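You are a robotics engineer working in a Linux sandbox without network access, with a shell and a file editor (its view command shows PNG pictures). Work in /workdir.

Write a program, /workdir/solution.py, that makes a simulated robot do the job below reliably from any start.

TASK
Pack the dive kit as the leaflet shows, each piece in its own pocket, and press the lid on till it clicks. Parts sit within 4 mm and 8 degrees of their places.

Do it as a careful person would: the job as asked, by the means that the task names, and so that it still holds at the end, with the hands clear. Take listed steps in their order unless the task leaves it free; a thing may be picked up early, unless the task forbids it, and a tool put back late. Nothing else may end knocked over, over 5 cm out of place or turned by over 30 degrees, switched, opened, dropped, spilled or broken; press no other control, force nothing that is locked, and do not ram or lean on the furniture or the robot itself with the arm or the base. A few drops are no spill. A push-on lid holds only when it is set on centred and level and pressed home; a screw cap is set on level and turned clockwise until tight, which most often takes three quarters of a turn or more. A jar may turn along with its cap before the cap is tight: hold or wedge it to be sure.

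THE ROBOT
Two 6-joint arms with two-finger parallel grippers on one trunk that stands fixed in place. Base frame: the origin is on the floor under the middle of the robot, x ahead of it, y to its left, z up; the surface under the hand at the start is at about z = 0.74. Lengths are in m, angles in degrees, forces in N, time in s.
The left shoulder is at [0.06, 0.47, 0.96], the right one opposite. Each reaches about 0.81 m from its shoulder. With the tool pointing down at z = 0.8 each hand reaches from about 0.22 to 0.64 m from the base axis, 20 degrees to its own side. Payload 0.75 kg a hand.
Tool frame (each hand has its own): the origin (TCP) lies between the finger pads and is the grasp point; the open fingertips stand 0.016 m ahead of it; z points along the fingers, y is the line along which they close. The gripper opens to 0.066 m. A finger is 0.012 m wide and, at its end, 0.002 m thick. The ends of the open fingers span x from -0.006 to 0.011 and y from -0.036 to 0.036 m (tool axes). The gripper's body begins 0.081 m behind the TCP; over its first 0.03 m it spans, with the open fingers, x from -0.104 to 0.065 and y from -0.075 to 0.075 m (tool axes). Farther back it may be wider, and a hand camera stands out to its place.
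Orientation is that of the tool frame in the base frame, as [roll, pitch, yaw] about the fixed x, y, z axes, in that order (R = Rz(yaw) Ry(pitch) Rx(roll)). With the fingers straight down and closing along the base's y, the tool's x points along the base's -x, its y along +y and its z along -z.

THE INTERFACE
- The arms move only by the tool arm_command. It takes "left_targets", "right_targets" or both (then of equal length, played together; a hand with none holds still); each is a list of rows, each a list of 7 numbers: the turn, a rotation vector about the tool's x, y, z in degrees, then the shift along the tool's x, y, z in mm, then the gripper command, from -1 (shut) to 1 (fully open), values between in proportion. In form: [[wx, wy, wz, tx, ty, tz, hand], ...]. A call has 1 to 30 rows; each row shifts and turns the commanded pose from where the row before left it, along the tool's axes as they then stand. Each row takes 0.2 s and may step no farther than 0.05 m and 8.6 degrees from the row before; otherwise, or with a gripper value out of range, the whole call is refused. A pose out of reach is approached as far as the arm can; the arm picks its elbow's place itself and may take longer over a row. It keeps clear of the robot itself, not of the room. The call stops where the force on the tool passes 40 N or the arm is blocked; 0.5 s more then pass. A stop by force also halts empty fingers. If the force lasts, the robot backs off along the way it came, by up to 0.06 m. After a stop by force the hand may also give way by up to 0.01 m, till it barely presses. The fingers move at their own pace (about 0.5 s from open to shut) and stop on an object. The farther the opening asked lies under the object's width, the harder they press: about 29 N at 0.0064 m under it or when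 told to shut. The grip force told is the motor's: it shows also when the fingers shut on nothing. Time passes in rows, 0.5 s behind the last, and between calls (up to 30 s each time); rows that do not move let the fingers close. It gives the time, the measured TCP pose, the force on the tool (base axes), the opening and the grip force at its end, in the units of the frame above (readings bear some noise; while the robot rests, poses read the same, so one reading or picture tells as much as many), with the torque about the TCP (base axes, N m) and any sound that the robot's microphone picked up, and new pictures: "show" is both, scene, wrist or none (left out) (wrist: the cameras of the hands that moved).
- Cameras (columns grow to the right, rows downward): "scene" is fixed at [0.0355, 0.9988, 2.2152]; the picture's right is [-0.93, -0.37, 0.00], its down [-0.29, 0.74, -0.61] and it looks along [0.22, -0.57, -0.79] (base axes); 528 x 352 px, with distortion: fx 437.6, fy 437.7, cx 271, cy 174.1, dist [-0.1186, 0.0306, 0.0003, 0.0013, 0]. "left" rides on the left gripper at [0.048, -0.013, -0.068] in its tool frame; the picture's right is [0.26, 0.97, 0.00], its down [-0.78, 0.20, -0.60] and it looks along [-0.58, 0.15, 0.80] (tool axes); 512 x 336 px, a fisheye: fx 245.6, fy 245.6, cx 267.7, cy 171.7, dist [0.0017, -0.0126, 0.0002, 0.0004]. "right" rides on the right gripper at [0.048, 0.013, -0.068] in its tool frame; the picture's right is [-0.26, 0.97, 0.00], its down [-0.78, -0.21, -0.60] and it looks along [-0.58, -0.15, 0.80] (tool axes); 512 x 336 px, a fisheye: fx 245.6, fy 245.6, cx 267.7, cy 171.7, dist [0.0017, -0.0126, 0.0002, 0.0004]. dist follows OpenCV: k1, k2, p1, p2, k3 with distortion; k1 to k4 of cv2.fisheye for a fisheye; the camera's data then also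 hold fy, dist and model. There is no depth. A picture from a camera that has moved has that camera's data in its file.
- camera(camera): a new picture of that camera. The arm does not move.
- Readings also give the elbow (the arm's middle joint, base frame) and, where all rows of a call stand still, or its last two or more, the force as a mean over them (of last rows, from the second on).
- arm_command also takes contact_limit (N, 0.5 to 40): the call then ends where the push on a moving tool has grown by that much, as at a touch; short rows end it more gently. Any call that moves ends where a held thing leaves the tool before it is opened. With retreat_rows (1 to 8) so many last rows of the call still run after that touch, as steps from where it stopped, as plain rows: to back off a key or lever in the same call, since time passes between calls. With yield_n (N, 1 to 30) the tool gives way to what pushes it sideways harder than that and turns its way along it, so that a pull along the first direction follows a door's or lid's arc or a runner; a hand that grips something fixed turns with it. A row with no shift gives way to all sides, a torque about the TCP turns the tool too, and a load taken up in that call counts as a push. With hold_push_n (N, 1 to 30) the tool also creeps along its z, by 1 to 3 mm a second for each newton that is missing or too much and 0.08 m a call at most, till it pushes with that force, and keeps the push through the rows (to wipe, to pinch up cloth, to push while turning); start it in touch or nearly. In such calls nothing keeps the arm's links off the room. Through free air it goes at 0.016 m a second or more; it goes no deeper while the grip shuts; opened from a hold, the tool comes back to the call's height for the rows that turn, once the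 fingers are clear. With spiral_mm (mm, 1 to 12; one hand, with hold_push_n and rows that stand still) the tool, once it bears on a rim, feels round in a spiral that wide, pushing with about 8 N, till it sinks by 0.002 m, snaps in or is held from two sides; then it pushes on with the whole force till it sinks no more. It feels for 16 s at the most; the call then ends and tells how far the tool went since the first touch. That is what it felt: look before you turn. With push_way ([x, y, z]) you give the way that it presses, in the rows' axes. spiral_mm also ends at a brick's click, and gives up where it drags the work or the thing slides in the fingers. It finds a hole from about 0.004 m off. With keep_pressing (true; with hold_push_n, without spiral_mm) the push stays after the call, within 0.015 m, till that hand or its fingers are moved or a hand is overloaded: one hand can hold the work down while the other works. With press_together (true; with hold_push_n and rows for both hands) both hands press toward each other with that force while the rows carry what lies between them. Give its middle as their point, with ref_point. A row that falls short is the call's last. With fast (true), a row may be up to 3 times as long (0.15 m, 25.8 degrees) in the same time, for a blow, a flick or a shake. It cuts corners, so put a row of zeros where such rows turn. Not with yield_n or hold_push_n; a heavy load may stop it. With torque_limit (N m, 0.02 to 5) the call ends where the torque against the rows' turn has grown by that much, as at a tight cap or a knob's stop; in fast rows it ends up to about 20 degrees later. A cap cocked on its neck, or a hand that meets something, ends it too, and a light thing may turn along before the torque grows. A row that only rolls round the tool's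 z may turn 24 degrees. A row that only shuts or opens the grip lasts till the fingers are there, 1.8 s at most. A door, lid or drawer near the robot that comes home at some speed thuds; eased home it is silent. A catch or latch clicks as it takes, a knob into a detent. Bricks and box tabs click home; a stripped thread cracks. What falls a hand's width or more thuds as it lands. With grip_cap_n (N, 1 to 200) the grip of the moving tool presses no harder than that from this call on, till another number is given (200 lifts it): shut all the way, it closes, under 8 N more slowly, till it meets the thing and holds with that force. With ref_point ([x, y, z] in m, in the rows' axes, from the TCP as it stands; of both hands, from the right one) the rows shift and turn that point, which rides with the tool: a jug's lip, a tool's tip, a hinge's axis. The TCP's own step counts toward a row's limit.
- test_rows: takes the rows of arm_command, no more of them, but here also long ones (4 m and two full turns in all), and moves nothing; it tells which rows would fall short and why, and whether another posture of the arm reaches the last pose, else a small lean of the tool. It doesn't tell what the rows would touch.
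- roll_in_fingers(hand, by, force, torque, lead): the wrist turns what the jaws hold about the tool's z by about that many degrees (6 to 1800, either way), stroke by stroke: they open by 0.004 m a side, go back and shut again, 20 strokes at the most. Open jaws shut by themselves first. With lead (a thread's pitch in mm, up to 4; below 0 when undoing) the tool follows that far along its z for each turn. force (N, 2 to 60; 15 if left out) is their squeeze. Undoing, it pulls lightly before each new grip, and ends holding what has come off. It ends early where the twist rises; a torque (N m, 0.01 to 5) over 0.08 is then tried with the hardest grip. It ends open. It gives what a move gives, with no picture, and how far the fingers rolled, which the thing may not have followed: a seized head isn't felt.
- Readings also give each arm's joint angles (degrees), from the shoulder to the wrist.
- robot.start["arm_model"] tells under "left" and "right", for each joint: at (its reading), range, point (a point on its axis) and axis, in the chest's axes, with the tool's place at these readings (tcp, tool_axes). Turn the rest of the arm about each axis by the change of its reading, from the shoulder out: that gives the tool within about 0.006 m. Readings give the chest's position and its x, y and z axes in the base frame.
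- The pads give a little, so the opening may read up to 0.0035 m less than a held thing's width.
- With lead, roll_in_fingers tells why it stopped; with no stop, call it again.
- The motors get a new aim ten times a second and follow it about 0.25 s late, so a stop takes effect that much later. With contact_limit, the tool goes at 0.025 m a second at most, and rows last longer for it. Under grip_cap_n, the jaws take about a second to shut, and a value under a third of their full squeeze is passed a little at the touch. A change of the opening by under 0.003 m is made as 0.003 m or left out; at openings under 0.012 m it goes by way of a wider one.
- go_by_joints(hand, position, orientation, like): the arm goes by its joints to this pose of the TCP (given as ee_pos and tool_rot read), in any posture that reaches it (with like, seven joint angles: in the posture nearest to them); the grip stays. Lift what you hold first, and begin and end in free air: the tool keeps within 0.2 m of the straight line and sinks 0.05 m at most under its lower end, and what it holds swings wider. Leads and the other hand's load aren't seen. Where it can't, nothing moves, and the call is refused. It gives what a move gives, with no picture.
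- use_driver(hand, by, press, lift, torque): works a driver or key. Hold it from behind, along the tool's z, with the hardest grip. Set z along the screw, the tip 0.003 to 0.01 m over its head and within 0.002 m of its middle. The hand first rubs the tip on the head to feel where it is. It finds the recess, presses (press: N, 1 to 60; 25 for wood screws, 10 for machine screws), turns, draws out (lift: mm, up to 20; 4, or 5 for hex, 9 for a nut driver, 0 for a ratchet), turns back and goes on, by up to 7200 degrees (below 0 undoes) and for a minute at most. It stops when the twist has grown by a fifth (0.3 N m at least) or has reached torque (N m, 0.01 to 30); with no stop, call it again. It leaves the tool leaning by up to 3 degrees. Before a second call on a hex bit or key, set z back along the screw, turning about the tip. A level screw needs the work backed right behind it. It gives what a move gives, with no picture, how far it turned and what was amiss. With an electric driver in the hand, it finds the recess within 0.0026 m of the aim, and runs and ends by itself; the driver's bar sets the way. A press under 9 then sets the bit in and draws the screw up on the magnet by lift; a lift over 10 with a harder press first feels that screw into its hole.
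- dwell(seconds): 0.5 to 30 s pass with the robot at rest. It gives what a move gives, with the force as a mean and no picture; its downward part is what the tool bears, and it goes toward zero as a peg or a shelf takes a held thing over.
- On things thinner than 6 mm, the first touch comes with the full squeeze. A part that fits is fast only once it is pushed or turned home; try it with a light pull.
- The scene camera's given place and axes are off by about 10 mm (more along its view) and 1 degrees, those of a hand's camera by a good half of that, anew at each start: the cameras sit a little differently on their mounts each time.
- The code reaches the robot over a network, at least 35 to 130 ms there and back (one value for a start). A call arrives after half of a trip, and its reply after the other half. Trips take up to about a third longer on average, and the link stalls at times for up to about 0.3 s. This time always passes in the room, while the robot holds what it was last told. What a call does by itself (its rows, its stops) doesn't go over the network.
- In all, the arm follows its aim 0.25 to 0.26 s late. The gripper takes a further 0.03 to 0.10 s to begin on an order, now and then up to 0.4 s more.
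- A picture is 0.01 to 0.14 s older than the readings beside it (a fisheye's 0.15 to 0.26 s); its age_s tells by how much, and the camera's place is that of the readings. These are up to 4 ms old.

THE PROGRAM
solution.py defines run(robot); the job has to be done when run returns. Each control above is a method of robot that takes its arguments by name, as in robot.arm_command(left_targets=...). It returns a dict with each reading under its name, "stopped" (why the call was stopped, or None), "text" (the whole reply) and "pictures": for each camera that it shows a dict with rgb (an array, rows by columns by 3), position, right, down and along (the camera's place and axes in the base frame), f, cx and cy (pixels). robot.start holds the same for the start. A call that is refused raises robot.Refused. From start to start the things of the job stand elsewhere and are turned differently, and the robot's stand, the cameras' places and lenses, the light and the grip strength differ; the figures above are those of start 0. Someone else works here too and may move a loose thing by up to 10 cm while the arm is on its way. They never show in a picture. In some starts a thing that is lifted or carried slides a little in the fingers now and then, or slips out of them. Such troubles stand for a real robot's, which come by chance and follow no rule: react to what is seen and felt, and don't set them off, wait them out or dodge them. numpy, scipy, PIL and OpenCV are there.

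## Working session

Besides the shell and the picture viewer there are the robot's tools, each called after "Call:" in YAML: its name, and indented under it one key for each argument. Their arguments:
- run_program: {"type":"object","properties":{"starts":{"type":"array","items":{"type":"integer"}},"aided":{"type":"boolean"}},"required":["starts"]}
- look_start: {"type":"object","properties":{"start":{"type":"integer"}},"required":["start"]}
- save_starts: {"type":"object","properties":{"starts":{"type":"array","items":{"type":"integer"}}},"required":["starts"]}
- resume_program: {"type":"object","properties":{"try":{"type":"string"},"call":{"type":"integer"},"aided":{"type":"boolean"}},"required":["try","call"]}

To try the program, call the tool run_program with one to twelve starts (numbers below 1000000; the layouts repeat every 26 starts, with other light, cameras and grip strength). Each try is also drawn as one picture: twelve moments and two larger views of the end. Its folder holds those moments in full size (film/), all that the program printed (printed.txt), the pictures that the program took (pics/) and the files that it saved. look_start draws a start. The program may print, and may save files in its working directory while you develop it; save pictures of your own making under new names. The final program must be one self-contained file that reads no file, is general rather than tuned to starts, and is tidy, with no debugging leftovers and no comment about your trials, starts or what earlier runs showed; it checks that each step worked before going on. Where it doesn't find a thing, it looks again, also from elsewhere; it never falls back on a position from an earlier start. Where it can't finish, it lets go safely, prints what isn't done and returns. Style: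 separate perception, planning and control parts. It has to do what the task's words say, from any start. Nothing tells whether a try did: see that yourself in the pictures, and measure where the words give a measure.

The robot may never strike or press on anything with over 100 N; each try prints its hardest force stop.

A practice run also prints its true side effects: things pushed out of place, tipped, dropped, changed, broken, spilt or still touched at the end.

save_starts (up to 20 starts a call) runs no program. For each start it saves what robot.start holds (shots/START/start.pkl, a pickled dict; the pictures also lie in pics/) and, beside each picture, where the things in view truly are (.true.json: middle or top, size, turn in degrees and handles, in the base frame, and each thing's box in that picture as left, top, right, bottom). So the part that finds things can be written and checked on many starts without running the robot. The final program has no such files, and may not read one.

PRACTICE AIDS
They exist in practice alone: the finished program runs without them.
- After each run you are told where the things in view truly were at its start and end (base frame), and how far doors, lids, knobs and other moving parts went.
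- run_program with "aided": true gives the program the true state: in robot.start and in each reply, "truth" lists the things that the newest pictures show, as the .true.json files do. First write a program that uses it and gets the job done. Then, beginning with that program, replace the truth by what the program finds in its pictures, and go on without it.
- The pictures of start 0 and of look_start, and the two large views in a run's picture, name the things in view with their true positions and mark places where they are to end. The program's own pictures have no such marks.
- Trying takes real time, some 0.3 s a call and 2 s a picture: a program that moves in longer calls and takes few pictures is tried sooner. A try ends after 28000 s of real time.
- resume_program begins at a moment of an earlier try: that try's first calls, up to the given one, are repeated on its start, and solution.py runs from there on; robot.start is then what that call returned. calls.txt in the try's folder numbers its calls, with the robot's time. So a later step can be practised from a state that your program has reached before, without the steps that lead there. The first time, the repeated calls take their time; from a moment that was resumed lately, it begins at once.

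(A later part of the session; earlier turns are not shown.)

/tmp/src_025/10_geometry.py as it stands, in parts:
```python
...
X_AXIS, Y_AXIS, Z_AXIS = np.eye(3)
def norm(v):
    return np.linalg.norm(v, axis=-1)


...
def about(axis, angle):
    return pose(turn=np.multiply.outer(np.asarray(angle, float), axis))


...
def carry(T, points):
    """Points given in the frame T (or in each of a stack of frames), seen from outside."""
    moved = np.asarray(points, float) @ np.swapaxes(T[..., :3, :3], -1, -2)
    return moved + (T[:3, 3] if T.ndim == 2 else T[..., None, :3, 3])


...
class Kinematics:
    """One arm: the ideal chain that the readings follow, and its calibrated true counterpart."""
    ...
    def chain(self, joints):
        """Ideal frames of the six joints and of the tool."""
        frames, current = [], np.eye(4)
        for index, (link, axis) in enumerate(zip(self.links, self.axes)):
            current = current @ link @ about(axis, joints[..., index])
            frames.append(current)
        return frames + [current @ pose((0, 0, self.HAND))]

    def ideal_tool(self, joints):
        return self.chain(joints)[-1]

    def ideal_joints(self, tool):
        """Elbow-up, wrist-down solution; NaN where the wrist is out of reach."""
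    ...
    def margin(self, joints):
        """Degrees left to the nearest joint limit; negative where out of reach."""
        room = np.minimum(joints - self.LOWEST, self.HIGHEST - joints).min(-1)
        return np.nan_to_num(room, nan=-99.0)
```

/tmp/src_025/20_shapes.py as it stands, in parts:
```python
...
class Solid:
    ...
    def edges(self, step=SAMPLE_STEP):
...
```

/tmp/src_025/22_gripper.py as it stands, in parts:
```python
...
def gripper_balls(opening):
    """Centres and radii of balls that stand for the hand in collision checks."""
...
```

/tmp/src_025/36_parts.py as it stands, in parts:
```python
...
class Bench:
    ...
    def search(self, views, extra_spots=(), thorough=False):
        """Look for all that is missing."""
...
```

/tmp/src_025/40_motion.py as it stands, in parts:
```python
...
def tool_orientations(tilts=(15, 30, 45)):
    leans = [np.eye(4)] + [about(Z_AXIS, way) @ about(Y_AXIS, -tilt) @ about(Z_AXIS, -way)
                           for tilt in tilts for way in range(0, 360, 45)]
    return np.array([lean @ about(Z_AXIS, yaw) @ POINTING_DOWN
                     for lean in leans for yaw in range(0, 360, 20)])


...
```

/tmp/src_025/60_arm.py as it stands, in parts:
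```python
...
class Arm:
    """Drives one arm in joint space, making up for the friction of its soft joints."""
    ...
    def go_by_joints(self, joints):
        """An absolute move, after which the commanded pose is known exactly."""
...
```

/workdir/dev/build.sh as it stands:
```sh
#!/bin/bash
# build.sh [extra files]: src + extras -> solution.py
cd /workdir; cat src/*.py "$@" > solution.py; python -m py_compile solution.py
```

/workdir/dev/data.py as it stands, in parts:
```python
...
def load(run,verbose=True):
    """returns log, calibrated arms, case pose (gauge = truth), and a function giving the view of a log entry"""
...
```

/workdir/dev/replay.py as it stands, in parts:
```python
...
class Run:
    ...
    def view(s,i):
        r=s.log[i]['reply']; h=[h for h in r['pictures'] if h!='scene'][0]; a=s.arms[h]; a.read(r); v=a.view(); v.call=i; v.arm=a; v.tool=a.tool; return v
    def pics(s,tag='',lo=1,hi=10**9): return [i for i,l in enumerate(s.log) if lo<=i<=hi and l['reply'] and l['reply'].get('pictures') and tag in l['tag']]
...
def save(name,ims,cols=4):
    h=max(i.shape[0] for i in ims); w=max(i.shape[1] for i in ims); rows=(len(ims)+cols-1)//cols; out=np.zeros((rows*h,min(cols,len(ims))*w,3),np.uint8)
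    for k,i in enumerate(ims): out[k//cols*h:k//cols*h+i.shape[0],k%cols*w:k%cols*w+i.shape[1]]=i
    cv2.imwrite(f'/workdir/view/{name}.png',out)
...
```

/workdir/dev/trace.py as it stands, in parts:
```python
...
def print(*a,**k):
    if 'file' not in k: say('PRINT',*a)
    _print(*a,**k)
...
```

```bash
cd /workdir; cat dev/x6.py; grep -l test_rows dev/*.py; cat > dev/e15.py <<'EOF'


def run(robot):
    import pickle, time
    rng=np.random.default_rng(0); out=[]; t0=time.time()
    arms=[Arm(robot,s) for s in ('left','right')]
    for a in arms: a.go_by_joints(a.home)
    O=tool_orientations((15,30,45,60))
    n=0
    while time.time()-t0<500 and n<2500:
        a=arms[n%4!=0]; k=a.kinematics
        T=about(Z_AXIS,rng.uniform(-20,20))@O[rng.integers(len(O))]
        T[:3,3]=(rng.uniform(230,400),k.sign*rng.uniform(-520,150),rng.uniform(755,900))
        q=k.ideal_joints(T)
        if k.margin(q)<1 or abs(q[3])>115: continue
        rows=a.rows([q])
        if len(rows)>30: continue
        n+=1
        try: r=robot.test_rows(**{a.side+'_targets':rows})
        except robot.Refused as e: print('refused',e); continue
        out.append((a.side,q,len(rows),r['text']))
        if n<4: print(r['text'])
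    pickle.dump(out,open('map.pkl','wb')); print(n,time.time()-t0)
EOF
dev/build.sh dev/e15.py
```

```text
from replay import *
import os
np.set_printoptions(precision=1)
for d in sorted(glob.glob('/workdir/runs/0[12]*')):
    run=os.path.basename(d)
    if not os.path.exists(d+'/log.pkl') or not any(run.startswith(p) for p in sys.argv[1:]): continue
    if 'out of reach' not in open(d+'/trace.txt').read(): continue
    R=Run(run); C=commands(R); n=0
    for i,l in enumerate(R.log):
        if l['reply'] and 'out of reach' in l['reply']['text']:
            n+=1
            if n>9: break
            h,cmd,j=C[i]; a=R.arms[h]; T=a.kinematics.ideal_tool(cmd[-1])
            print(run,i,l['tag'][-24:],h,len(cmd),[x[:150] for x in l['reply']['text'].split('\n') if 'reach' in x]); print('    cmd',cmd[-1],'meas',j,'tcp',T[:3,3],'z',T[:3,2].round(2),'x',T[:3,0].round(2), 'raw',np.array(l['reply'][h+'_joint angles']))
```

Call:
run_program:
  starts: [11]
  aided: true

```text
start 11: the program ran to its end; ended at 160 s after 2502 calls; force stops 0; side effects: none; picture: runs/027_start11/film.png
truly, at the start (base frame, m): silver housing middle [0.642, -0.189, 0.768], turned -138.0 degrees; kit camera middle [0.64, -0.319, 0.763], turned -180.0 degrees; twin charger middle [0.751, -0.364, 0.754], turned -163.0 degrees; yellow float middle [0.358, -0.185, 0.762], turned 130.0 degrees; green dive light middle [0.501, -0.534, 0.755], turned 145.0 degrees; blue buckle middle [0.618, -0.422, 0.761], turned 20.0 degrees; blue buckle middle [0.405, -0.312, 0.761], turned -115.0 degrees; red filter middle [0.5, -0.21, 0.774], turned 0.0 degrees; purple filter middle [0.5, -0.24, 0.774], turned 0.0 degrees; orange filter middle [0.5, -0.18, 0.774], turned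 0.0 degrees; white battery middle [0.329, -0.263, 0.765], turned 3.0 degrees; white battery middle [0.5, -0.315, 0.769], turned 0.0 degrees; white battery middle [0.5, -0.345, 0.769], turned 0.0 degrees; black knob screw middle [0.545, -0.423, 0.761], turned -107.0 degrees; black knob screw middle [0.573, -0.321, 0.761], turned 153.0 degrees; clear case lid middle [0.5, 0.308, 0.779], turned 0.0 degrees
truly, at the end (base frame, m): silver housing middle [0.642, -0.189, 0.768], turned -138.0 degrees; kit camera middle [0.64, -0.319, 0.763], turned -180.0 degrees; twin charger middle [0.751, -0.364, 0.754], turned -163.0 degrees; yellow float middle [0.358, -0.185, 0.762], turned 130.0 degrees; green dive light middle [0.501, -0.534, 0.755], turned 145.0 degrees; blue buckle middle [0.618, -0.422, 0.761], turned 20.0 degrees; blue buckle middle [0.405, -0.312, 0.761], turned -115.0 degrees; red filter middle [0.5, -0.21, 0.774], turned 0.0 degrees; purple filter middle [0.5, -0.24, 0.774], turned 0.0 degrees; orange filter middle [0.5, -0.18, 0.774], turned 0.0 degrees; white battery middle [0.329, -0.263, 0.765], turned 3.0 degrees; white battery middle [0.5, -0.315, 0.769], turned 0.0 degrees; white battery middle [0.5, -0.345, 0.769], turned 0.0 degrees; black knob screw middle [0.545, -0.423, 0.761], turned -107.0 degrees; black knob screw middle [0.573, -0.321, 0.761], turned 153.0 degrees; clear case lid middle [0.5, 0.308, 0.779], turned 0.0 degrees
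every row is in reach
every row is in reach
right hand would fall short: row 14, 15 (row 14: the arm would meet the robot's body; short by 0.019 m and 2.0 degrees; no clear posture reaches the last pose from here)
2500 288.99207043647766
```

```bash
cd /workdir/dev; cat > x7.py <<'EOF'
from data import *
import re, collections
np.set_printoptions(suppress=True,precision=0,linewidth=200)
D=pickle.load(open('/workdir/runs/027_start11/map.pkl','rb'))
C=collections.Counter(re.sub(r'[\d.]+(, )?','',t)[:200] for s,q,n,t in D)
for k,v in C.most_common(): print(v,k)
rows=[]
for s,q,n,t in D:
    k=Kinematics(s); T=k.ideal_tool(q); m=re.search(r'row ([\d, a-z]+) \(',t)
    last=bool(m) and (str(n) in re.findall(r'\d+',m.group(1)) or 'more' in m.group(1))
    rows.append((s,q,T,last,t))
bad=[r for r in rows if r[3]]
print(len(bad))
for s,q,T,l,t in bad[:40]: print(s,q,T[:3,3],'wrist',T[:3,3]-200*T[:3,2],t[28:150])
pickle.dump(rows,open('/tmp/rows.pkl','wb'))
EOF
python x7.py
```

```text
2364 every row is in reach
37 right hand would fall short: row  (row : the arm would meet the robot's body; short by  m and  degrees; no clear posture reaches the last pose from here; it does with the tool turned by [--] degrees a
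28 right hand would fall short: row  (row : the arm would meet the robot's body; short by  m and  degrees; no clear posture reaches the last pose from here; it does with the tool turned by [-] degrees ab
19 right hand would fall short: row  (row : the arm would meet the robot's body; short by  m and  degrees; no clear posture reaches the last pose from here; it does with the tool turned by [] degrees abo
18 left hand would fall short: row  (row : the arm would meet the robot's body; short by  m and  degrees; no clear posture reaches the last pose from here; it does with the tool turned by [--] degrees ab
11 left hand would fall short: row  (row : the arm would meet the robot's body; short by  m and  degrees; no clear posture reaches the last pose from here; it does with the tool turned by [-] degrees abo
9 left hand would fall short: row  (row : the arm would meet the robot's body; short by  m and  degrees; no clear posture reaches the last pose from here)
8 right hand would fall short: row  (row : the arm would meet the robot's body; short by  m and  degrees; no clear posture reaches the last pose from here)
3 left hand would fall short: row  (row : the arm would meet the robot's body; short by  m and  degrees; no clear posture reaches the last pose from here; it does with the tool turned by [] degrees abou
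2 right hand would fall short: row  (row : the arm would meet the robot's body; short by  m and  degrees; no clear posture reaches the last pose from here; it does with the tool turned by [---] degrees 
1 right hand would fall short: row  (row : the arm would meet the robot's body; short by  m and  degrees; another posture of the arm reaches the last pose)
136
right [ 81.  48.  80. -39.  45.  50.] [230.  54. 760.] wrist [135.  25. 933.]  row 14, 15 (row 14: the arm would meet the robot's body; short by 0.019 m and 2.0 degrees; no clear posture reaches the l
right [ 76.  43.  72. -17.  63. -33.] [237.  31. 815.] wrist [ 186.   35. 1008.]  row 15 (row 15: the arm would meet the robot's body; short by 0.007 m and 1.0 degrees; no clear posture reaches the last 
right [  69.   41.  102.  -47.   66. -124.] [ 319. -169.  768.] wrist [214. -75. 909.]  row 28, 29 (row 28: the arm would meet the robot's body; short by 0.012 m and 8.0 degrees; no clear posture reaches the l
right [ 83.  55.  73. -47.  93. -87.] [258. -69. 801.] wrist [124.  42. 901.]  row 22, 23, 24, 25, 26 (row 22: the arm would meet the robot's body; short by 0.009 m and 4.0 degrees; no clear posture r
right [ 70.  31. 139. -76.  62. -15.] [ 299. -315.  789.] wrist [ 148. -231.  889.]  row 20, 21, 22 (row 20: the arm would meet the robot's body; short by 0.006 m and 5.0 degrees; no clear posture reaches t
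right [ 80.  62.  46. -40.  95.  15.] [272.  20. 820.] wrist [156. 101. 962.]  row 13 (row 13: the arm would meet the robot's body; short by 0.012 m and 2.0 degrees; no clear posture reaches the last 
right [ -32.   23.  164.  104.   46. -124.] [ 266. -433.  773.] wrist [ 177. -542.  915.]  row 15 (row 15: the arm would meet the robot's body; short by 0.01 m and 3.0 degrees; no clear posture reaches the last p
left [ 78.  52.  67. -31.  95.  -4.] [251.  63. 813.] wrist [171. -53. 955.] row 14 (row 14: the arm would meet the robot's body; short by 0.019 m and 4.0 degrees; no clear posture reaches the last p
left [ 73.  52.  64.  -5.  50. -16.] [243. -94. 777.] wrist [215. -50. 970.] row 15 (row 15: the arm would meet the robot's body; short by 0.006 m and 1.0 degrees; no clear posture reaches the last p
left [ 84.  43.  88. -65.  38.  28.] [230. -76. 804.] wrist [109.  -3. 945.] row 16, 17 (row 16: the arm would meet the robot's body; short by 0.026 m and 4.0 degrees; no clear posture reaches the la
right [ 83.  24. 152. -82.  60.  36.] [ 252. -314.  809.] wrist [  83. -275.  909.]  row 14, 15, 16, 17, 18, 19 (row 14: the arm would meet the robot's body; short by 0.003 m and 3.0 degrees; no clear postu
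right [ 81.  48.  84. -38.  97.  43.] [ 237. -130.  817.] wrist [136.  10. 917.]  row 10, 11 (row 10: the arm would meet the robot's body; short by 0.004 m and 1.0 degrees; no clear posture reaches the l
left [  71.   38.  145. -104.   61.  163.] [301. 284. 761.] wrist [129. 265. 861.] row 12, 13 (row 12: the arm would meet the robot's body; short by 0.018 m and 5.0 degrees; no clear posture reaches the la
left [ 77.  37. 110. -59.  55.  19.] [286. 129. 770.] wrist [150.  87. 911.] row 15 (row 15: the arm would meet the robot's body; short by 0.023 m and 6.0 degrees; no clear posture reaches the last p
left [ 79.  54.  82. -79.  57. -52.] [329. -25. 775.] wrist [157.  -6. 875.] row 24 (row 24: the arm would meet the robot's body; short by 0.017 m and 5.0 degrees; no clear posture reaches the last p
left [ 67.  39. 145. -84.  60. -21.] [293. 360. 756.] wrist [145. 271. 856.] row 21, 22, 23, 24 (row 21: the arm would meet the robot's body; short by 0.008 m and 8.0 degrees; no clear posture reache
right [  73.   53.   69.  -18.   30. -143.] [275. 117. 758.] wrist [216.  36. 931.]  row 27, 28, 29 (row 27: the arm would meet the robot's body; short by 0.003 m and 1.0 degrees; no clear posture reaches t
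left [ 71.  19. 142. -97.  39. -46.] [281. 213. 798.] wrist [141. 233. 939.] row 23, 24, 25, 26, 27, 28 (row 23: the arm would meet the robot's body; short by 0.009 m and 5.0 degrees; no clear postur
left [ 74.  38. 106. -44.  67.  20.] [277. 173. 773.] wrist [172.  79. 914.] row 13 (row 13: the arm would meet the robot's body; short by 0.024 m and 7.0 degrees; no clear posture reaches the last p
right [ 80.  50.  63. -32.  57. -20.] [253.  92. 814.] wrist [157.  65. 987.]  row 15 (row 15: the arm would meet the robot's body; short by 0.01 m and 2.0 degrees; no clear posture reaches the last p
right [  42.   19.  145.  -40.   57. -125.] [ 238. -455.  796.] wrist [ 237. -313.  937.]  row 26, 27 (row 26: the arm would meet the robot's body; short by 0.005 m and 6.0 degrees; no clear posture reaches the l
right [ 65.  19. 135. -39.  46. -38.] [ 246. -290.  782.] wrist [ 181. -214.  955.]  row 18, 19 (row 18: the arm would meet the robot's body; short by 0.012 m and 8.0 degrees; no clear posture reaches the l
right [-25.  -4. 154.  25.  36. 165.] [ 243. -499.  810.] wrist [ 232. -550. 1003.]  row 26, 27, 28 (row 26: the arm would meet the robot's body; short by 0.003 m and 3.0 degrees; no clear posture reaches t
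left [ 81.  53.  63. -35.  94. -52.] [245.  32. 819.] wrist [145. -68. 961.] row 19, 20 (row 19: the arm would meet the robot's body; short by 0.007 m and 2.0 degrees; no clear posture reaches the la
right [ 65.  39. 117. -56.  72. -67.] [ 320. -281.  779.] wrist [ 210. -148.  879.]  row 22, 23 (row 22: the arm would meet the robot's body; short by 0.008 m and 6.0 degrees; no clear posture reaches the l
right [  31.    4.  149.   34.   26. -116.] [ 230. -309.  792.] wrist [ 244. -359.  986.]  row 18 (row 18: the arm would meet the robot's body; short by 0.009 m and 4.0 degrees; no clear posture reaches the last 
right [ 75.  47.  69. -12.  53.   9.] [235.  73. 796.] wrist [194.  42. 990.]  row 15 (row 15: the arm would meet the robot's body; short by 0.021 m and 2.0 degrees; no clear posture reaches the last 
right [-49.  11. 160.  89.  44. -62.] [ 286. -517.  804.] wrist [ 168. -595.  946.]  row 14 (row 14: the arm would meet the robot's body; short by 0.011 m and 4.0 degrees; no clear posture reaches the last 
right [  72.   34.  146. -105.   60.  120.] [ 299. -274.  776.] wrist [ 126. -264.  876.]  row 12, 13 (row 12: the arm would meet the robot's body; short by 0.006 m and 2.0 degrees; no clear posture reaches the l
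right [  77.   32.  106.  -44.   45. -109.] [252. -72. 788.] wrist [152. -70. 961.]  row 28, 29 (row 28: the arm would meet the robot's body; short by 0.009 m and 4.0 degrees; no clear posture reaches the l
right [ 58.  20. 130. -43.  46. -88.] [ 296. -282.  790.] wrist [ 225. -211.  963.]  row 24 (row 24: the arm would meet the robot's body; short by 0.009 m and 8.0 degrees; no clear posture reaches the last 
right [  70.   33.  107.  -29.   61. -144.] [ 260. -166.  780.] wrist [198. -87. 954.]  row 30 (row 30: the arm would meet the robot's body; short by 0.011 m and 8.0 degrees; no clear posture reaches the last 
right [ 78.  27. 135. -52.  70. 138.] [ 244. -312.  817.] wrist [ 117. -194.  917.]  row 10, 11 (row 10: the arm would meet the robot's body; short by 0.01 m and 7.0 degrees; no clear posture reaches the la
right [ 65.  17. 124.  -7.  25. 102.] [ 234. -125.  806.] wrist [ 203. -167.  999.]  row 9 (row 9: the arm would meet the robot's body; short by 0.004 m and 0.0 degrees; no clear posture reaches the last po
right [  75.   13.  153. -100.   41.  140.] [ 250. -252.  806.] wrist [ 110. -277.  948.]  row 10 (row 10: the arm would meet the robot's body; short by 0.037 m and 7.0 degrees; no clear posture reaches the last 
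left [-17.   0. 153.  58.  72.  76.] [235. 356. 892.] wrist [247. 529. 992.] row 20 (row 20: the arm would meet the robot's body; short by 0.003 m and 8.0 degrees; no clear posture reaches the last p
right [-16.   2. 164.  91.  59.  81.] [ 272. -353.  867.] wrist [ 197. -509.  967.]  row 21, 22, 23, 24, 25 (row 21: the arm would meet the robot's body; short by 0.003 m and 8.0 degrees; no clear posture r
left [  4. -35. 163.  16.  23. 154.] [270. 432. 882.] wrist [ 174.  461. 1055.] row 22 (row 22: the arm would meet the robot's body; short by 0.007 m and 8.0 degrees; no clear posture reaches the last p
left [ 20.  16. 149. -64.  34. -98.] [298. 488. 769.] wrist [266. 393. 942.] row 25 (row 25: the arm would meet the robot's body; short by 0.006 m and 5.0 degrees; no clear posture reaches the last p
right [ 84.  58.  61. -43. 105. 131.] [239. -48. 828.] wrist [118.  76. 928.]  row 14 (row 14: the arm would meet the robot's body; short by 0.016 m and 4.0 degrees; no clear posture reaches the last 
```

```bash
cd /workdir/dev; cat > x8.py <<'EOF'
from data import *
import matplotlib
EOF
python x8.py 2>&1 | tail -1; cat > x8.py <<'EOF'
from data import *
np.set_printoptions(suppress=True,precision=0,linewidth=200)
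rows=pickle.load(open('/tmp/rows.pkl','rb'))
c,r=gripper_balls(66)
F=[];Y=[]
def seg(P,a,b):
    t=np.clip((P-a)@(b-a)/((b-a)@(b-a)),0,1); return norm(P-a-t[:,None]*(b-a))
for s,q,T,l,t in rows:
    k=Kinematics(s); ch=k.chain(q); P=carry(T,c); w=ch[4][:3,3]; e=ch[2][:3,3]; sh=k.shoulder
    fore=np.linspace(e,w,8)
    F.append([ (norm(P[:,:2])-r).min(), norm(fore[:,:2]).min(), (P[:,0]-r).min(), w[0], (seg(P,sh,sh-(0,0,200))-r).min(), (seg(P,sh,e)-r).min(), (norm(P[:,:2]-sh[:2])-r).min(), q[2],q[4],q[0]]); Y.append(l)
F=np.array(F);Y=np.array(Y)
names='gripR foreR gripX wristX base upper baseR q2 q4 q0'.split()
print(names)
for i in np.argsort(F[:,1]):
    if Y[i]: print(F[i],rows[i][1],'short',rows[i][4].split('short by')[1][:24])
for j,n in enumerate(names): print(n,'good quantiles',np.quantile(F[~Y,j],[0,.002,.01,.05,.5]))
np.savez('/tmp/F.npz',F=F,Y=Y)
EOF
python x8.py
```

```text
ModuleNotFoundError: No module named 'matplotlib'
['gripR', 'foreR', 'gripX', 'wristX', 'base', 'upper', 'baseR', 'q2', 'q4', 'q0']
[ 22.  69.  20.  66. 379. 256. 379.  94.  68.  89.] [ 89.  45.  94. -69.  68. -25.] short  0.02 m and 6.0 degrees;
[ 32.  69.  24.  70. 463. 256. 463.  78.  60.  89.] [ 89.  47.  78. -73.  60.  55.] short  0.034 m and 4.0 degrees
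[ 44.  80.  34.  81. 467. 256. 467.  75.  61.  88.] [ 88.  54.  75. -74.  61.  81.] short  0.021 m and 3.0 degrees
[ 48.  94.  36.  83. 366. 255. 366.  99.  59.  87.] [ 87.  48.  99. -81.  59. -58.] short  0.018 m and 6.0 degrees
[ 57. 102.  22.  68. 306. 254. 306. 109.  72.  89.] [ 89.  42. 109. -60.  72.  50.] short  0.028 m and 8.0 degrees
[ 61. 107.  59. 104. 387. 255. 387.  95.  56.  84.] [ 84.  40.  95. -58.  56. -18.] short  0.024 m and 6.0 degrees
[ 64. 109.  64. 109. 432. 254. 432.  88.  38.  84.] [ 84.  43.  88. -65.  38.  28.] short  0.026 m and 4.0 degrees
[ 98. 110.  73. 118. 413. 205. 413.  61. 105.  84.] [ 84.  58.  61. -43. 105. 131.] short  0.016 m and 4.0 degrees
[ 78. 115.  75. 119. 460. 254. 460.  78.  37.  83.] [ 83.  45.  78. -58.  37. 154.] short  0.026 m and 2.0 degrees
[ 73. 117.  27.  73. 335. 248. 335. 114.  55.  88.] [ 88.  32. 114. -86.  55. -41.] short  0.023 m and 8.0 degrees
[ 87. 119.  79. 124. 393. 234. 393.  73.  93.  83.] [ 83.  55.  73. -47.  93. -87.] short  0.009 m and 4.0 degrees
[ 83. 123.  82. 127. 448. 254. 448.  82.  33.  82.] [ 82.  47.  82. -94.  33. 122.] short  0.026 m and 3.0 degrees
[ 84. 128.  84. 130. 440. 255. 440.  82.  57.  82.] [ 82.  55.  82. -80.  57.  70.] short  0.044 m and 6.0 degrees
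[ 93. 130.  91. 135. 457. 255. 457.  80.  45.  81.] [ 81.  48.  80. -39.  45.  50.] short  0.019 m and 2.0 degrees
[ 86. 131.  55. 101. 322. 253. 322. 110.  63.  84.] [ 84.  41. 110. -75.  63. -53.] short  0.006 m and 2.0 degrees
[ 92. 133.  91. 136. 358. 240. 358.  84.  97.  81.] [ 81.  48.  84. -38.  97.  43.] short  0.004 m and 1.0 degrees
[114. 133.  99. 145. 419. 242. 419.  63.  94.  81.] [ 81.  53.  63. -35.  94. -52.] short  0.007 m and 2.0 degrees
[ 89. 135.  86. 132. 356. 257. 356.  96.  75.  81.] [ 81.  39.  96. -62.  75. -46.] short  0.005 m and 2.0 degrees
[ 90. 136.  85. 131. 386. 255. 386.  98.  54.  81.] [ 81.  35.  98. -80.  54. -76.] short  0.023 m and 7.0 degrees
[142. 137. 111. 156. 481. 245. 481.  46.  95.  80.] [ 80.  62.  46. -40.  95.  15.] short  0.012 m and 2.0 degrees
[109. 140.  84. 149. 474. 255. 473.  74.  48.  80.] [ 80.  45.  74. -33.  48. -41.] short  0.02 m and 4.0 degrees;
[ 96. 141.  88. 133. 386. 254. 386. 100.  37.  80.] [  80.   37.  100. -103.   37.  -25.] short  0.007 m and 2.0 degrees
[125. 143. 112. 157. 501. 255. 501.  63.  57.  80.] [ 80.  50.  63. -32.  57. -20.] short  0.01 m and 2.0 degrees;
[101. 145.  54. 100. 310. 245. 310. 117.  56.  84.] [ 84.  30. 117. -85.  56. -59.] short  0.019 m and 8.0 degrees
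[103. 149.  98. 145. 367. 255. 367.  96.  56.  79.] [ 79.  43.  96. -82.  56. -89.] short  0.022 m and 8.0 degrees
[112. 151.  92. 156. 445. 253. 445.  83.  20.  79.] [ 79.  44.  83. -60.  20.   1.] short  0.044 m and 8.0 degrees
[110. 152. 110. 157. 443. 255. 443.  82.  57.  79.] [ 79.  54.  82. -79.  57. -52.] short  0.017 m and 5.0 degrees
[132. 153. 121. 167. 414. 234. 414.  66.  97.  79.] [ 79.  55.  66. -49.  97. -54.] short  0.021 m and 6.0 degrees
[118. 156. 105. 164. 423. 256. 423.  77.  63.  78.] [ 78.  45.  77. -34.  63. -50.] short  0.018 m and 5.0 degrees
[111. 156.  59. 105. 257. 246. 257. 116.  67.  83.] [ 83.  42. 116. -67.  67. -64.] short  0.012 m and 7.0 degrees
[137. 157. 127. 171. 415. 245. 415.  67.  95.  78.] [ 78.  52.  67. -31.  95.  -4.] short  0.019 m and 4.0 degrees
[101. 160.  69. 139. 344. 251. 344. 109.  35.  79.] [ 79.  29. 109. -48.  35. -82.] short  0.02 m and 8.0 degrees;
[137. 162. 137. 185. 449. 216. 449.  50. 101.  77.] [ 77.  64.  50. -49. 101. -98.] short  0.015 m and 5.0 degrees
[139. 164. 133. 178. 486. 254. 486.  69.  40.  77.] [ 77.  54.  69. -58.  40. -85.] short  0.027 m and 7.0 degrees
[138. 166. 134. 179. 427. 254. 427.  69.  85.  77.] [ 77.  61.  69. -54.  85.  69.] short  0.007 m and 1.0 degrees
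[123. 167.  96. 152. 313. 254. 313. 106.  45.  77.] [  77.   32.  106.  -44.   45. -109.] short  0.009 m and 4.0 degrees
[125. 170. 100. 144. 338. 251. 338. 111.  47.  78.] [ 78.  24. 111. -42.  47.   8.] short  0.009 m and 2.0 degrees
[135. 172. 131. 186. 455. 256. 455.  72.  63.  76.] [ 76.  43.  72. -17.  63. -33.] short  0.007 m and 1.0 degrees
[128. 172. 126. 171. 365. 256. 365.  92.  70.  76.] [ 76.  46.  92. -44.  70.  33.] short  0.011 m and 2.0 degrees
[122. 173.  76. 166. 301. 251. 301.  99.  78.  76.] [ 76.  42.  99. -29.  78. -90.] short  0.005 m and 3.0 degrees
[129. 173.  54.  99. 213. 217. 213. 125.  59.  83.] [ 83.  22. 125. -54.  59. -99.] short  0.009 m and 6.0 degrees
[129. 174. 105. 150. 330. 252. 330. 110.  55.  77.] [ 77.  37. 110. -59.  55.  19.] short  0.023 m and 6.0 degrees
[130. 176. 112. 158. 290. 232. 290. 105.  76.  76.] [ 76.  45. 105. -54.  76. 147.] short  0.015 m and 4.0 degrees
[132. 177. 115. 161. 366. 255. 366. 103.  49.  76.] [  76.   48.  103. -102.   49.  106.] short  0.029 m and 4.0 degrees
[149. 177. 134. 194. 485. 255. 485.  69.  53.  75.] [ 75.  47.  69. -12.  53.   9.] short  0.021 m and 2.0 degrees
[142. 179. 142. 187. 435. 255. 435.  81.  58.  75.] [ 75.  46.  81. -55.  58. -48.] short  0.015 m and 4.0 degrees
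[164. 179. 161. 205. 489. 254. 489.  54.  42.  75.] [  75.   59.   54.  -21.   42. -153.] short  0.006 m and 2.0 degrees
[135. 179.  61. 107. 269. 230. 269. 125.  49.  82.] [ 82.  24. 125. -69.  49. -42.] short  0.005 m and 2.0 degrees
[138. 180. 137. 181. 315. 249. 315.  88.  92.  75.] [ 75.  53.  88. -35.  92. -10.] short  0.014 m and 4.0 degrees
[127. 180.  69. 114. 290. 230. 290. 124.  31.  81.] [ 81.  24. 124. -94.  31. -43.] short  0.004 m and 1.0 degrees
[165. 183. 164. 210. 443. 242. 443.  54.  82.  75.] [  75.   60.   54.  -44.   82. -129.] short  0.003 m and 1.0 degrees
[141. 187. 134. 179. 303. 258. 303.  99.  84.  74.] [ 74.  45.  99. -46.  84. -15.] short  0.01 m and 4.0 degrees;
[144. 189. 127. 172. 309. 255. 309. 106.  67.  74.] [ 74.  38. 106. -44.  67.  20.] short  0.024 m and 7.0 degrees
[154. 190. 154. 199. 446. 254. 446.  82.  28.  74.] [  74.   47.   82. -100.   28.  -16.] short  0.015 m and 3.0 degrees
[159. 192. 147. 215. 500. 255. 500.  64.  50.  73.] [ 73.  52.  64.  -5.  50. -16.] short  0.006 m and 1.0 degrees
[151. 196. 151. 216. 462. 254. 462.  69.  30.  73.] [  73.   53.   69.  -18.   30. -143.] short  0.003 m and 1.0 degrees
[152. 197. 146. 190. 319. 257. 319.  98.  79.  73.] [ 73.  40.  98. -30.  79.  27.] short  0.023 m and 6.0 degrees
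[148. 199.  46.  92. 251. 212. 251. 132.  50.  84.] [  84.   26.  132. -109.   50.  -19.] short  0.005 m and 2.0 degrees
[159. 205. 111. 155. 221. 208. 221. 120.  82.  74.] [ 74.  31. 120. -36.  82.  56.] short  0.005 m and 3.0 degrees
[164. 207. 100. 145. 285. 230. 285. 124.  28.  75.] [ 75.  27. 124. -66.  28. 159.] short  0.038 m and 3.0 degrees
[163. 207. 155. 199. 319. 257. 319.  99.  76.  71.] [ 71.  40.  99. -35.  76.   3.] short  0.011 m and 3.0 degrees
[164. 216. 161. 234. 400. 258. 400.  74.  84.  70.] [ 70.  48.  74. -15.  84. -15.] short  0.009 m and 2.0 degrees
[172. 216. 130. 198. 270. 227. 270. 107.  61.  70.] [  70.   33.  107.  -29.   61. -144.] short  0.011 m and 8.0 degrees
[149. 217. 138. 205. 347. 254. 347. 102.  31.  70.] [ 70.  32. 102.  -7.  31. 143.] short  0.024 m and 3.0 degrees
[165. 221. 134. 220. 326. 254. 326.  94.  58.  69.] [  69.   37.   94.  -14.   58. -151.] short  0.007 m and 3.0 degrees
[166. 224. 141. 209. 345. 254. 345. 104.  43.  69.] [ 69.  34. 104. -45.  43. -91.] short  0.012 m and 5.0 degrees
[179. 225.  89. 139. 161. 198. 161. 128.  67.  75.] [ 75.  40. 128. -55.  67. -97.] short  0.005 m and 5.0 degrees
[144. 226. 144. 224. 409. 253. 409.  94.  25.  69.] [ 69.  39.  94. -37.  25. -54.] short  0.01 m and 3.0 degrees;
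[181. 227.  72. 117. 162. 175. 162. 135.  70.  78.] [ 78.  27. 135. -52.  70. 138.] short  0.01 m and 7.0 degrees;
[182. 227. 158. 214. 290. 251. 290. 102.  66.  69.] [  69.   41.  102.  -47.   66. -124.] short  0.012 m and 8.0 degrees
[148. 227. 125. 210. 357. 252. 357. 106.  14.  69.] [  69.   32.  106.  -29.   14. -114.] short  0.013 m and 5.0 degrees
[183. 229.  76. 121. 181. 207. 181. 134.  67.  77.] [ 77.  33. 134. -56.  67.  82.] short  0.014 m and 7.0 degrees
[186. 230. 129. 173. 296. 233. 296. 123.  35.  70.] [ 70.  21. 123. -53.  35.  32.] short  0.012 m and 3.0 degrees
[155. 230. 155. 210. 339. 253. 339. 107.  40.  68.] [ 68.  30. 107. -22.  40. -32.] short  0.01 m and 3.0 degrees;
[153. 232. 124. 205. 293. 250. 293. 111.  28.  68.] [  68.   27.  111.   -7.   28. -157.] short  0.014 m and 7.0 degrees
[143. 233. 135. 242. 394. 254. 394.  85.  37.  68.] [  68.   43.   85.    8.   37. -155.] short  0.013 m and 5.0 degrees
[164. 234. 123. 169. 282. 229. 282. 125.  38.  71.] [ 71.  33. 125. -97.  38.  29.] short  0.023 m and 6.0 degrees
[190. 235. 151. 218. 290. 241. 290. 104.  82.  68.] [ 68.  42. 104. -46.  82. -73.] short  0.007 m and 5.0 degrees
[191. 235.  53.  99. 162. 191. 162. 140.  64.  81.] [ 81.  22. 140. -73.  64. -59.] short  0.005 m and 5.0 degrees
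[192. 237.  72. 130. 182. 191. 182. 136.  59.  76.] [ 76.  18. 136. -50.  59. -73.] short  0.007 m and 8.0 degrees
[187. 238. 144. 208. 239. 225. 239. 112.  80.  67.] [ 67.  27. 112. -25.  80. -33.] short  0.004 m and 2.0 degrees
[206. 248. 164. 235. 286. 252. 286. 101.  81.  66.] [ 66.  41. 101. -17.  81.  35.] short  0.004 m and 1.0 degrees
[189. 249. 119. 233. 259. 215. 259. 103.  92.  66.] [  66.   42.  103.  -25.   92. -106.] short  0.006 m and 5.0 degrees
[169. 250.  75. 122. 214. 190. 214. 140.  54.  76.] [  76.   27.  140. -114.   54.   26.] short  0.018 m and 6.0 degrees
[191. 251.  68. 113. 180. 185. 180. 142.  47.  78.] [ 78.  23. 142. -75.  47.  -1.] short  0.014 m and 8.0 degrees
[213. 256.  70. 138. 193. 193. 193. 139.  31.  73.] [ 73.  22. 139. -69.  31. -58.] short  0.011 m and 6.0 degrees
[210. 257. 151. 210. 246. 239. 246. 117.  72.  65.] [ 65.  39. 117. -56.  72. -67.] short  0.008 m and 6.0 degrees
[212. 258. 125. 178. 186. 199. 186. 130.  56.  67.] [ 67.  22. 130. -57.  56. -99.] short  0.005 m and 4.0 degrees
[194. 263. 153. 203. 282. 232. 282. 124.  25.  65.] [ 65.  17. 124.  -7.  25. 102.] short  0.004 m and 0.0 degrees
[215. 265.  73. 119. 198. 180. 198. 143.  58.  76.] [  76.   28.  143. -101.   58.   10.] short  0.018 m and 8.0 degrees
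[224. 269. 118. 162. 194. 200. 194. 137.  42.  68.] [ 68.  20. 137. -45.  42.  62.] short  0.031 m and 7.0 degrees
[230. 273.  96. 141. 185. 181. 185. 142.  39.  71.] [ 71.  19. 142. -97.  39. -46.] short  0.009 m and 5.0 degrees
[228. 274. 102. 148. 176. 193. 176. 139.  62.  70.] [ 70.  31. 139. -76.  62. -15.] short  0.006 m and 5.0 degrees
[206. 275. 130. 176. 239. 205. 239. 135.  40.  66.] [ 66.  28. 135. -98.  40.  15.] short  0.02 m and 7.0 degrees;
[173. 279. 167. 265. 368. 254. 368. 102.  41.  61.] [ 61.  35. 102.  22.  41. -12.] short  0.004 m and 0.0 degrees
[234. 280.  81. 126. 132. 162. 132. 145.  64.  73.] [ 73.  26. 145. -58.  64.  67.] short  0.008 m and 7.0 degrees
[212. 281. 114. 181. 180. 201. 180. 135.  46.  65.] [ 65.  19. 135. -39.  46. -38.] short  0.012 m and 8.0 degrees
[241. 284.  73. 118. 177. 161. 177. 148.  43.  75.] [ 75.  23. 148. -96.  43. 147.] short  0.033 m and 6.0 degrees
[250. 284.  82. 129. 173. 172. 173. 145.  61.  71.] [  71.   38.  145. -104.   61.  163.] short  0.018 m and 5.0 degrees
[268. 286.  57. 103. 110. 120. 110. 158.  63.  74.] [  74.   35.  158. -106.   63.   95.] short  0.007 m and 3.0 degrees
[228. 288.  37.  83. 132. 146. 132. 152.  60.  83.] [ 83.  24. 152. -82.  60.  36.] short  0.003 m and 3.0 degrees
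[245. 291. 142. 237. 204. 213. 204. 118.  75.  60.] [  60.   41.  118.  -43.   75. -106.] short  0.003 m and 4.0 degrees
[248. 292.  79. 126. 173. 168. 173. 146.  60.  72.] [  72.   34.  146. -105.   60.  120.] short  0.006 m and 2.0 degrees
[262. 296.  99. 145. 140. 175. 139. 145.  60.  67.] [ 67.  39. 145. -84.  60. -21.] short  0.008 m and 8.0 degrees
[244. 298.  65. 110. 156. 142. 156. 153.  41.  75.] [  75.   13.  153. -100.   41.  140.] short  0.037 m and 7.0 degrees
[217. 299.  26.  72. 136. 132. 136. 156.  60.  86.] [ 86.  25. 156. -91.  60.  80.] short  0.009 m and 6.0 degrees
[258. 303. 148. 209. 161. 201. 161. 133.  60.  59.] [ 59.  26. 133. -36.  60.  -7.] short  0.009 m and 5.0 degrees
[262. 308. 138. 225. 214. 219. 214. 130.  46.  58.] [ 58.  20. 130. -43.  46. -88.] short  0.009 m and 8.0 degrees
[270. 314.  80. 126. 150. 140. 150. 153.  45.  70.] [ 70.  17. 153. -85.  45. 127.] short  0.025 m and 6.0 degrees
[298. 342. 112. 158. 122. 137. 122. 154.  57.  59.] [  59.   13.  154. -100.   57.  -55.] short  0.003 m and 3.0 degrees
[320. 346.  86. 132. 104. 106. 104. 161.  45.  61.] [ 61.  24. 161. -96.  45. 103.] short  0.011 m and 4.0 degrees
[301. 347. 111. 156.  78.  91.  78. 156.  68.  59.] [ 59.   9. 156. -55.  68. -19.] short  0.006 m and 8.0 degrees
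[335. 365. 101. 147.  70. 105.  70. 161.  61.  54.] [  54.   24.  161. -104.   61.  -58.] short  0.004 m and 8.0 degrees
[348. 393. 119. 237.  91.  99.  91. 145.  57.  42.] [  42.   19.  145.  -40.   57. -125.] short  0.005 m and 6.0 degrees
[350. 395. 111. 217.  73.  99.  73. 150.  51.  42.] [  42.   19.  150.  -54.   51. -103.] short  0.007 m and 8.0 degrees
[370. 415. 104. 180.  53.  74.  53. 161.  51.  39.] [ 39.  -8. 161. -65.  51. -81.] short  0.005 m and 8.0 degrees
[379. 422. 160. 269. 130. 145. 130. 141.  68.  34.] [ 34.  27. 141. -46.  68. -60.] short  0.006 m and 6.0 degrees
[359. 424. 140. 199. 115. 119. 115. 158.  24.  34.] [ 34.  -3. 158. -37.  24.   2.] short  0.014 m and 5.0 degrees
[297. 433. 153. 244. 140. 157. 140. 149.  26.  31.] [  31.    4.  149.   34.   26. -116.] short  0.009 m and 4.0 degrees
[467. 438. 103. 172.  49.  54.  49. 163.  24. -18.] [-18. -32. 163.  30.  24. 131.] short  0.003 m and 3.0 degrees
[384. 444. 114. 185.  79.  94.  79. 164.  24.  28.] [ 28.  -5. 164. -86.  24. -50.] short  0.005 m and 3.0 degrees
[430. 462. 159. 266. 102. 135. 102. 149.  34.  20.] [ 20.  16. 149. -64.  34. -98.] short  0.006 m and 5.0 degrees
[415. 473. 105. 174.  45.  49.  45. 163.  23.   4.] [  4. -35. 163.  16.  23. 154.] short  0.007 m and 8.0 degrees
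[420. 485. 147. 242.  95. 128.  95. 156.  10.   7.] [  7.   8. 156. -68.  10. -79.] short  0.01 m and 5.0 degrees;
[475. 494. 160. 257. 101. 142. 101. 153.  27.   4.] [  4.  11. 153. -30.  27. 133.] short  0.005 m and 2.0 degrees
[474. 496. 124. 232.  66.  70.  66. 154.  36. -25.] [-25.  -4. 154.  25.  36. 165.] short  0.003 m and 3.0 degrees
[392. 502. 139. 247.  81.  95.  81. 153.  72. -17.] [-17.   0. 153.  58.  72.  76.] short  0.003 m and 8.0 degrees
[410. 505. 113. 197.  65.  85.  65. 164.  59. -16.] [-16.   2. 164.  91.  59.  81.] short  0.003 m and 8.0 degrees
[472. 517. 133. 228.  75. 112.  75. 157.   9. -18.] [-18.   6. 157.  61.   9. 126.] short  0.012 m and 8.0 degrees
[481. 537.  99. 176.  71.  98.  71. 157.  70. -50.] [-50.   3. 157.  57.  70.  65.] short  0.002 m and 6.0 degrees
[457. 570. 132. 177.  95.  95.  95. 164.  46. -32.] [ -32.   23.  164.  104.   46. -124.] short  0.01 m and 3.0 degrees;
[529. 576. 123. 168. 122. 114. 122. 160.  44. -49.] [-49.  11. 160.  89.  44. -62.] short  0.011 m and 4.0 degrees
[509. 605. 145. 209. 102. 134. 102. 149.  52. -46.] [-46.  19. 149.  49.  52.  23.] short  0.007 m and 8.0 degrees
[518. 606. 117. 162. 110. 127. 110. 156.  65. -48.] [-48.  40. 156. 110.  65. -93.] short  0.024 m and 8.0 degrees
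[444. 620. 134. 210.  91. 141.  91. 152.  58. -37.] [-37.  33. 152.  66.  58.  25.] short  0.003 m and 7.0 degrees
[544. 630. 162. 276. 152. 193. 152. 136.  54. -38.] [-38.  29. 136.  47.  54.  86.] short  0.007 m and 7.0 degrees
gripR good quantiles [ 52.  71. 119. 169. 318.]
foreR good quantiles [ 94. 102. 163. 216. 394.]
gripX good quantiles [ 21.  57.  92. 132. 231.]
wristX good quantiles [ 67. 104. 142. 194. 324.]
base good quantiles [ 59.  89. 106. 138. 281.]
upper good quantiles [ 60.  88. 106. 139. 230.]
baseR good quantiles [ 59.  86. 102. 137. 280.]
q2 good quantiles [ 20.  26.  34.  51. 110.]
q4 good quantiles [ 8.  9. 13. 23. 60.]
q0 good quantiles [-53. -45. -34. -13.  41.]
```

```bash
cd /workdir/dev; cat > x9.py <<'EOF'
from data import *
np.set_printoptions(suppress=True,precision=0,linewidth=200)
rows=pickle.load(open('/tmp/rows.pkl','rb')); d=np.load('/tmp/F.npz'); F=d['F']
Y=np.array(['body' in r[4] for r in rows]); print(Y.sum(),d['Y'].sum())
Q=np.array([r[1] for r in rows])
for i in np.argsort(F[:,2])[:30]: print(Y[i],F[i],Q[i],rows[i][0])
print('by gripX')
for lo,hi in zip([0,100,120,140,150,160,170,180],[100,120,140,150,160,170,180,500]):
    m=(F[:,2]>=lo)&(F[:,2]<hi); print(lo,m.sum(),Y[m].sum())
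m0=F[:,2]>150
for name,j,edges in(('q0',9,[-90,0,50,55,60,65,70,75,90]),('q2',7,[0,110,120,130,135,140,145,150,170])):
    for lo,hi in zip(edges,edges[1:]):
        m=m0&(F[:,j]>=lo)&(F[:,j]<hi); print(name,lo,m.sum(),Y[m].sum())
EOF
python x9.py
```

```text
136 136
True [ 22.  69.  20.  66. 379. 256. 379.  94.  68.  89.] [ 89.  45.  94. -69.  68. -25.] left
False [ 84. 129.  21.  67. 277. 245. 277. 118.  76.  89.] [ 89.  23. 118. -59.  76.  61.] right
True [ 57. 102.  22.  68. 306. 254. 306. 109.  72.  89.] [ 89.  42. 109. -60.  72.  50.] right
True [ 32.  69.  24.  70. 463. 256. 463.  78.  60.  89.] [ 89.  47.  78. -73.  60.  55.] right
True [217. 299.  26.  72. 136. 132. 136. 156.  60.  86.] [ 86.  25. 156. -91.  60.  80.] left
True [ 73. 117.  27.  73. 335. 248. 335. 114.  55.  88.] [ 88.  32. 114. -86.  55. -41.] right
True [ 44.  80.  34.  81. 467. 256. 467.  75.  61.  88.] [ 88.  54.  75. -74.  61.  81.] right
True [ 48.  94.  36.  83. 366. 255. 366.  99.  59.  87.] [ 87.  48.  99. -81.  59. -58.] left
True [228. 288.  37.  83. 132. 146. 132. 152.  60.  83.] [ 83.  24. 152. -82.  60.  36.] right
True [148. 199.  46.  92. 251. 212. 251. 132.  50.  84.] [  84.   26.  132. -109.   50.  -19.] right
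False [ 52.  94.  49.  95. 424. 256. 424.  82.  71.  86.] [ 86.  39.  82. -48.  71.  55.] right
False [122. 192.  52.  98. 263. 217. 262. 130.  40.  83.] [  83.   17.  130. -113.   40.  -31.] right
True [191. 235.  53.  99. 162. 191. 162. 140.  64.  81.] [ 81.  22. 140. -73.  64. -59.] right
True [101. 145.  54. 100. 310. 245. 310. 117.  56.  84.] [ 84.  30. 117. -85.  56. -59.] right
True [129. 173.  54.  99. 213. 217. 213. 125.  59.  83.] [ 83.  22. 125. -54.  59. -99.] right
True [ 86. 131.  55. 101. 322. 253. 322. 110.  63.  84.] [ 84.  41. 110. -75.  63. -53.] right
False [ 66.  96.  55. 104. 478. 228. 478.  42.  96.  86.] [  86.   61.   42.  -41.   96. -110.] left
False [ 73.  97.  56. 101. 490. 256. 490.  66.  60.  86.] [ 86.  45.  66. -49.  60. -90.] left
True [268. 286.  57. 103. 110. 120. 110. 158.  63.  74.] [  74.   35.  158. -106.   63.   95.] left
False [ 67. 100.  58. 104. 460. 256. 460.  73.  70.  85.] [ 85.  41.  73. -49.  70. -16.] left
True [ 61. 107.  59. 104. 387. 255. 387.  95.  56.  84.] [ 84.  40.  95. -58.  56. -18.] left
True [111. 156.  59. 105. 257. 246. 257. 116.  67.  83.] [ 83.  42. 116. -67.  67. -64.] left
False [ 61. 103.  59. 105. 374. 205. 374.  84.  90.  85.] [ 85.  43.  84. -52.  90. 149.] right
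False [254. 343.  60. 106. 119. 110. 107. 160.  44.  72.] [ 72. -15. 160. -74.  44. -10.] left
False [ 61. 107.  61. 106. 394. 256. 394.  89.  66.  84.] [ 84.  32.  89. -51.  66. 111.] right
True [135. 179.  61. 107. 269. 230. 269. 125.  49.  82.] [ 82.  24. 125. -69.  49. -42.] right
False [110. 100.  64. 109. 446. 175. 443.  42. 101.  85.] [ 85.  56.  42. -41. 101. 168.] left
True [ 64. 109.  64. 109. 432. 254. 432.  88.  38.  84.] [ 84.  43.  88. -65.  38.  28.] left
True [244. 298.  65. 110. 156. 142. 156. 153.  41.  75.] [  75.   13.  153. -100.   41.  140.] right
True [191. 251.  68. 113. 180. 185. 180. 142.  47.  78.] [ 78.  23. 142. -75.  47.  -1.] left
by gripX
0 96 55
100 64 24
120 96 28
140 61 11
150 79 12
160 98 6
170 108 0
180 1898 0
q0 -90 265 1
q0 0 1197 4
q0 50 187 0
q0 55 192 0
q0 60 161 2
q0 65 127 5
q0 70 48 5
q0 75 6 1
q2 0 1109 11
q2 110 284 1
q2 120 307 1
q2 130 128 0
q2 135 138 1
q2 140 87 1
q2 145 74 2
q2 150 56 1
```

```bash
cd /workdir/dev; sed -n '/^ 22[0-9]/,/^ 26[0-9]/p' ../runs/026_start6/trace.txt | cut -c1-170 | head -40; grep -n -B3 -A14 "slipped" ../runs/025_start18/trace.txt | cut -c1-170 | head -80; cat > x10.py <<'EOF'
from replay import *
ims=[]
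for run in ('025_start13','025_start17','025_start20','025_start23'):
    R=Run(run); c=[m['call'] for m in R.marks if m['label']=='check'][0]
    for i in R.pics('inspect',c+1)[:2]: ims.append(bgr(R.log[i]['reply']['pictures'][R.view(i).arm.side]['rgb']) if 0 else R.log[i]['reply']['pictures'][R.view(i).arm.side]['rgb'][...,::-1])
save('foam',ims,3)
EOF
python x10.py
```

```text
 222     lower left 2.6 [-0.1 -0.4 -2.6  0.   0.2 -0.1]
 222     insert True (0, 0, 0)
 225   seat screw 1 q0.61 shown0.55 off [-0.  -0.4  0.7] err[ 1.   0.6 -0.3] yaw0.0 tilt0/0
 228   seat screw 3 q0.67 shown0.57 off [-0.3 -0.2  1.2] err[0.7 0.8 0.2] yaw0.0 tilt1/0
 228   doubt -> True 0s err[0.7 0.8 0.2] yaw0.0 tilt1/0
 228   done cpu 4s clock 540 real 563
 231   seat screw 3 q0.65 shown0.68 off [-0.5 -0.3  1.2] err[0.5 0.7 0.2] yaw0.0 tilt1/0
 231   doubt -> True 0s err[0.5 0.7 0.2] yaw0.0 tilt1/0
 231   lean [-0.8 -0.5  0. ] err[0.5 0.7 0.2] yaw0.0 tilt1/0
 231 TRIAL {'drop': 4, 'settle': False, 'note': 'left 2.6 shift 0.7 spiral 0 tooltilt 30 err [ 0.5 -0.  -2.6]'} TILT 0 lean 0.9
 231   lean [-2.8  0.6  0. ] err[-1.1  0.6  0.8] yaw0.0 tilt3/11 <<<
 231   pick right w25 tilt30 margin16 tip [ 0.   0.  14.3] 
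 234   confirm False err[-0.4  0.3  0. ] yaw0.0 tilt0/11 <<<
 234 PRINT Setback: the screw is not where it was
 236 recovered; holding False
 236 == screw
 238   seen False 0.92 0s [118  67  -5] err[-0.4  0.3  0. ] yaw0.0 tilt0/11 <<<
 238 FORGET screw [118  67  -5] err[-0.4  0.3  0. ] yaw0.0 tilt0/11 <<<
 238 search 8s 2 views {} missing []
 238    found screw 0.60 [ 209 -133  -27] err[-161.9  -89.6  -23.4] yaw0.0 tilt90/0 <<<
 240   seen False 0.60 6s [ 209 -133  -27] err[-199.9  -90.6  -22.4] yaw0.0 tilt90/11 <<<
 240 FORGET screw [ 209 -133  -27] err[-199.9  -90.6  -22.4] yaw0.0 tilt90/11 <<<
 240 search 7s 2 views {} missing ['screw']
 243 search 11s 3 views {} missing ['screw']
 243 search 39s 3 views {'thorough': True} missing ['screw']
 258 search 11s 12 views {'thorough': False} missing ['screw']
 258 search 34s 12 views {'thorough': True} missing ['screw']
 273 search 14s 12 views {'thorough': False} missing ['screw']
 273 search 37s 12 views {'thorough': True} missing ['screw']
 273 PRINT Setback: the screw cannot be found
 274 recovered; holding False
 289 search 12s 12 views {'thorough': False} missing ['screw']
 289 search 49s 12 views {'thorough': True} missing ['screw']
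 289 PRINT Setback: the screw cannot be found
 290 recovered; holding False
 306 search 10s 12 views {'thorough': False} missing []
 306    found screw 0.58 [-244 -212  -39] err[-67.5 248.4 -88.1] yaw0.0 tilt72/64 <<<
 309   seen False 0.58 7s [-244 -212  -39] err[-278.5  362.4  -34.1] yaw0.0 tilt72/11 <<<
 309 FORGET screw [-244 -212  -39] err[-278.5  362.4  -34.1] yaw0.0 tilt72/11 <<<
 309 search 3s 2 views {} missing ['screw']
```

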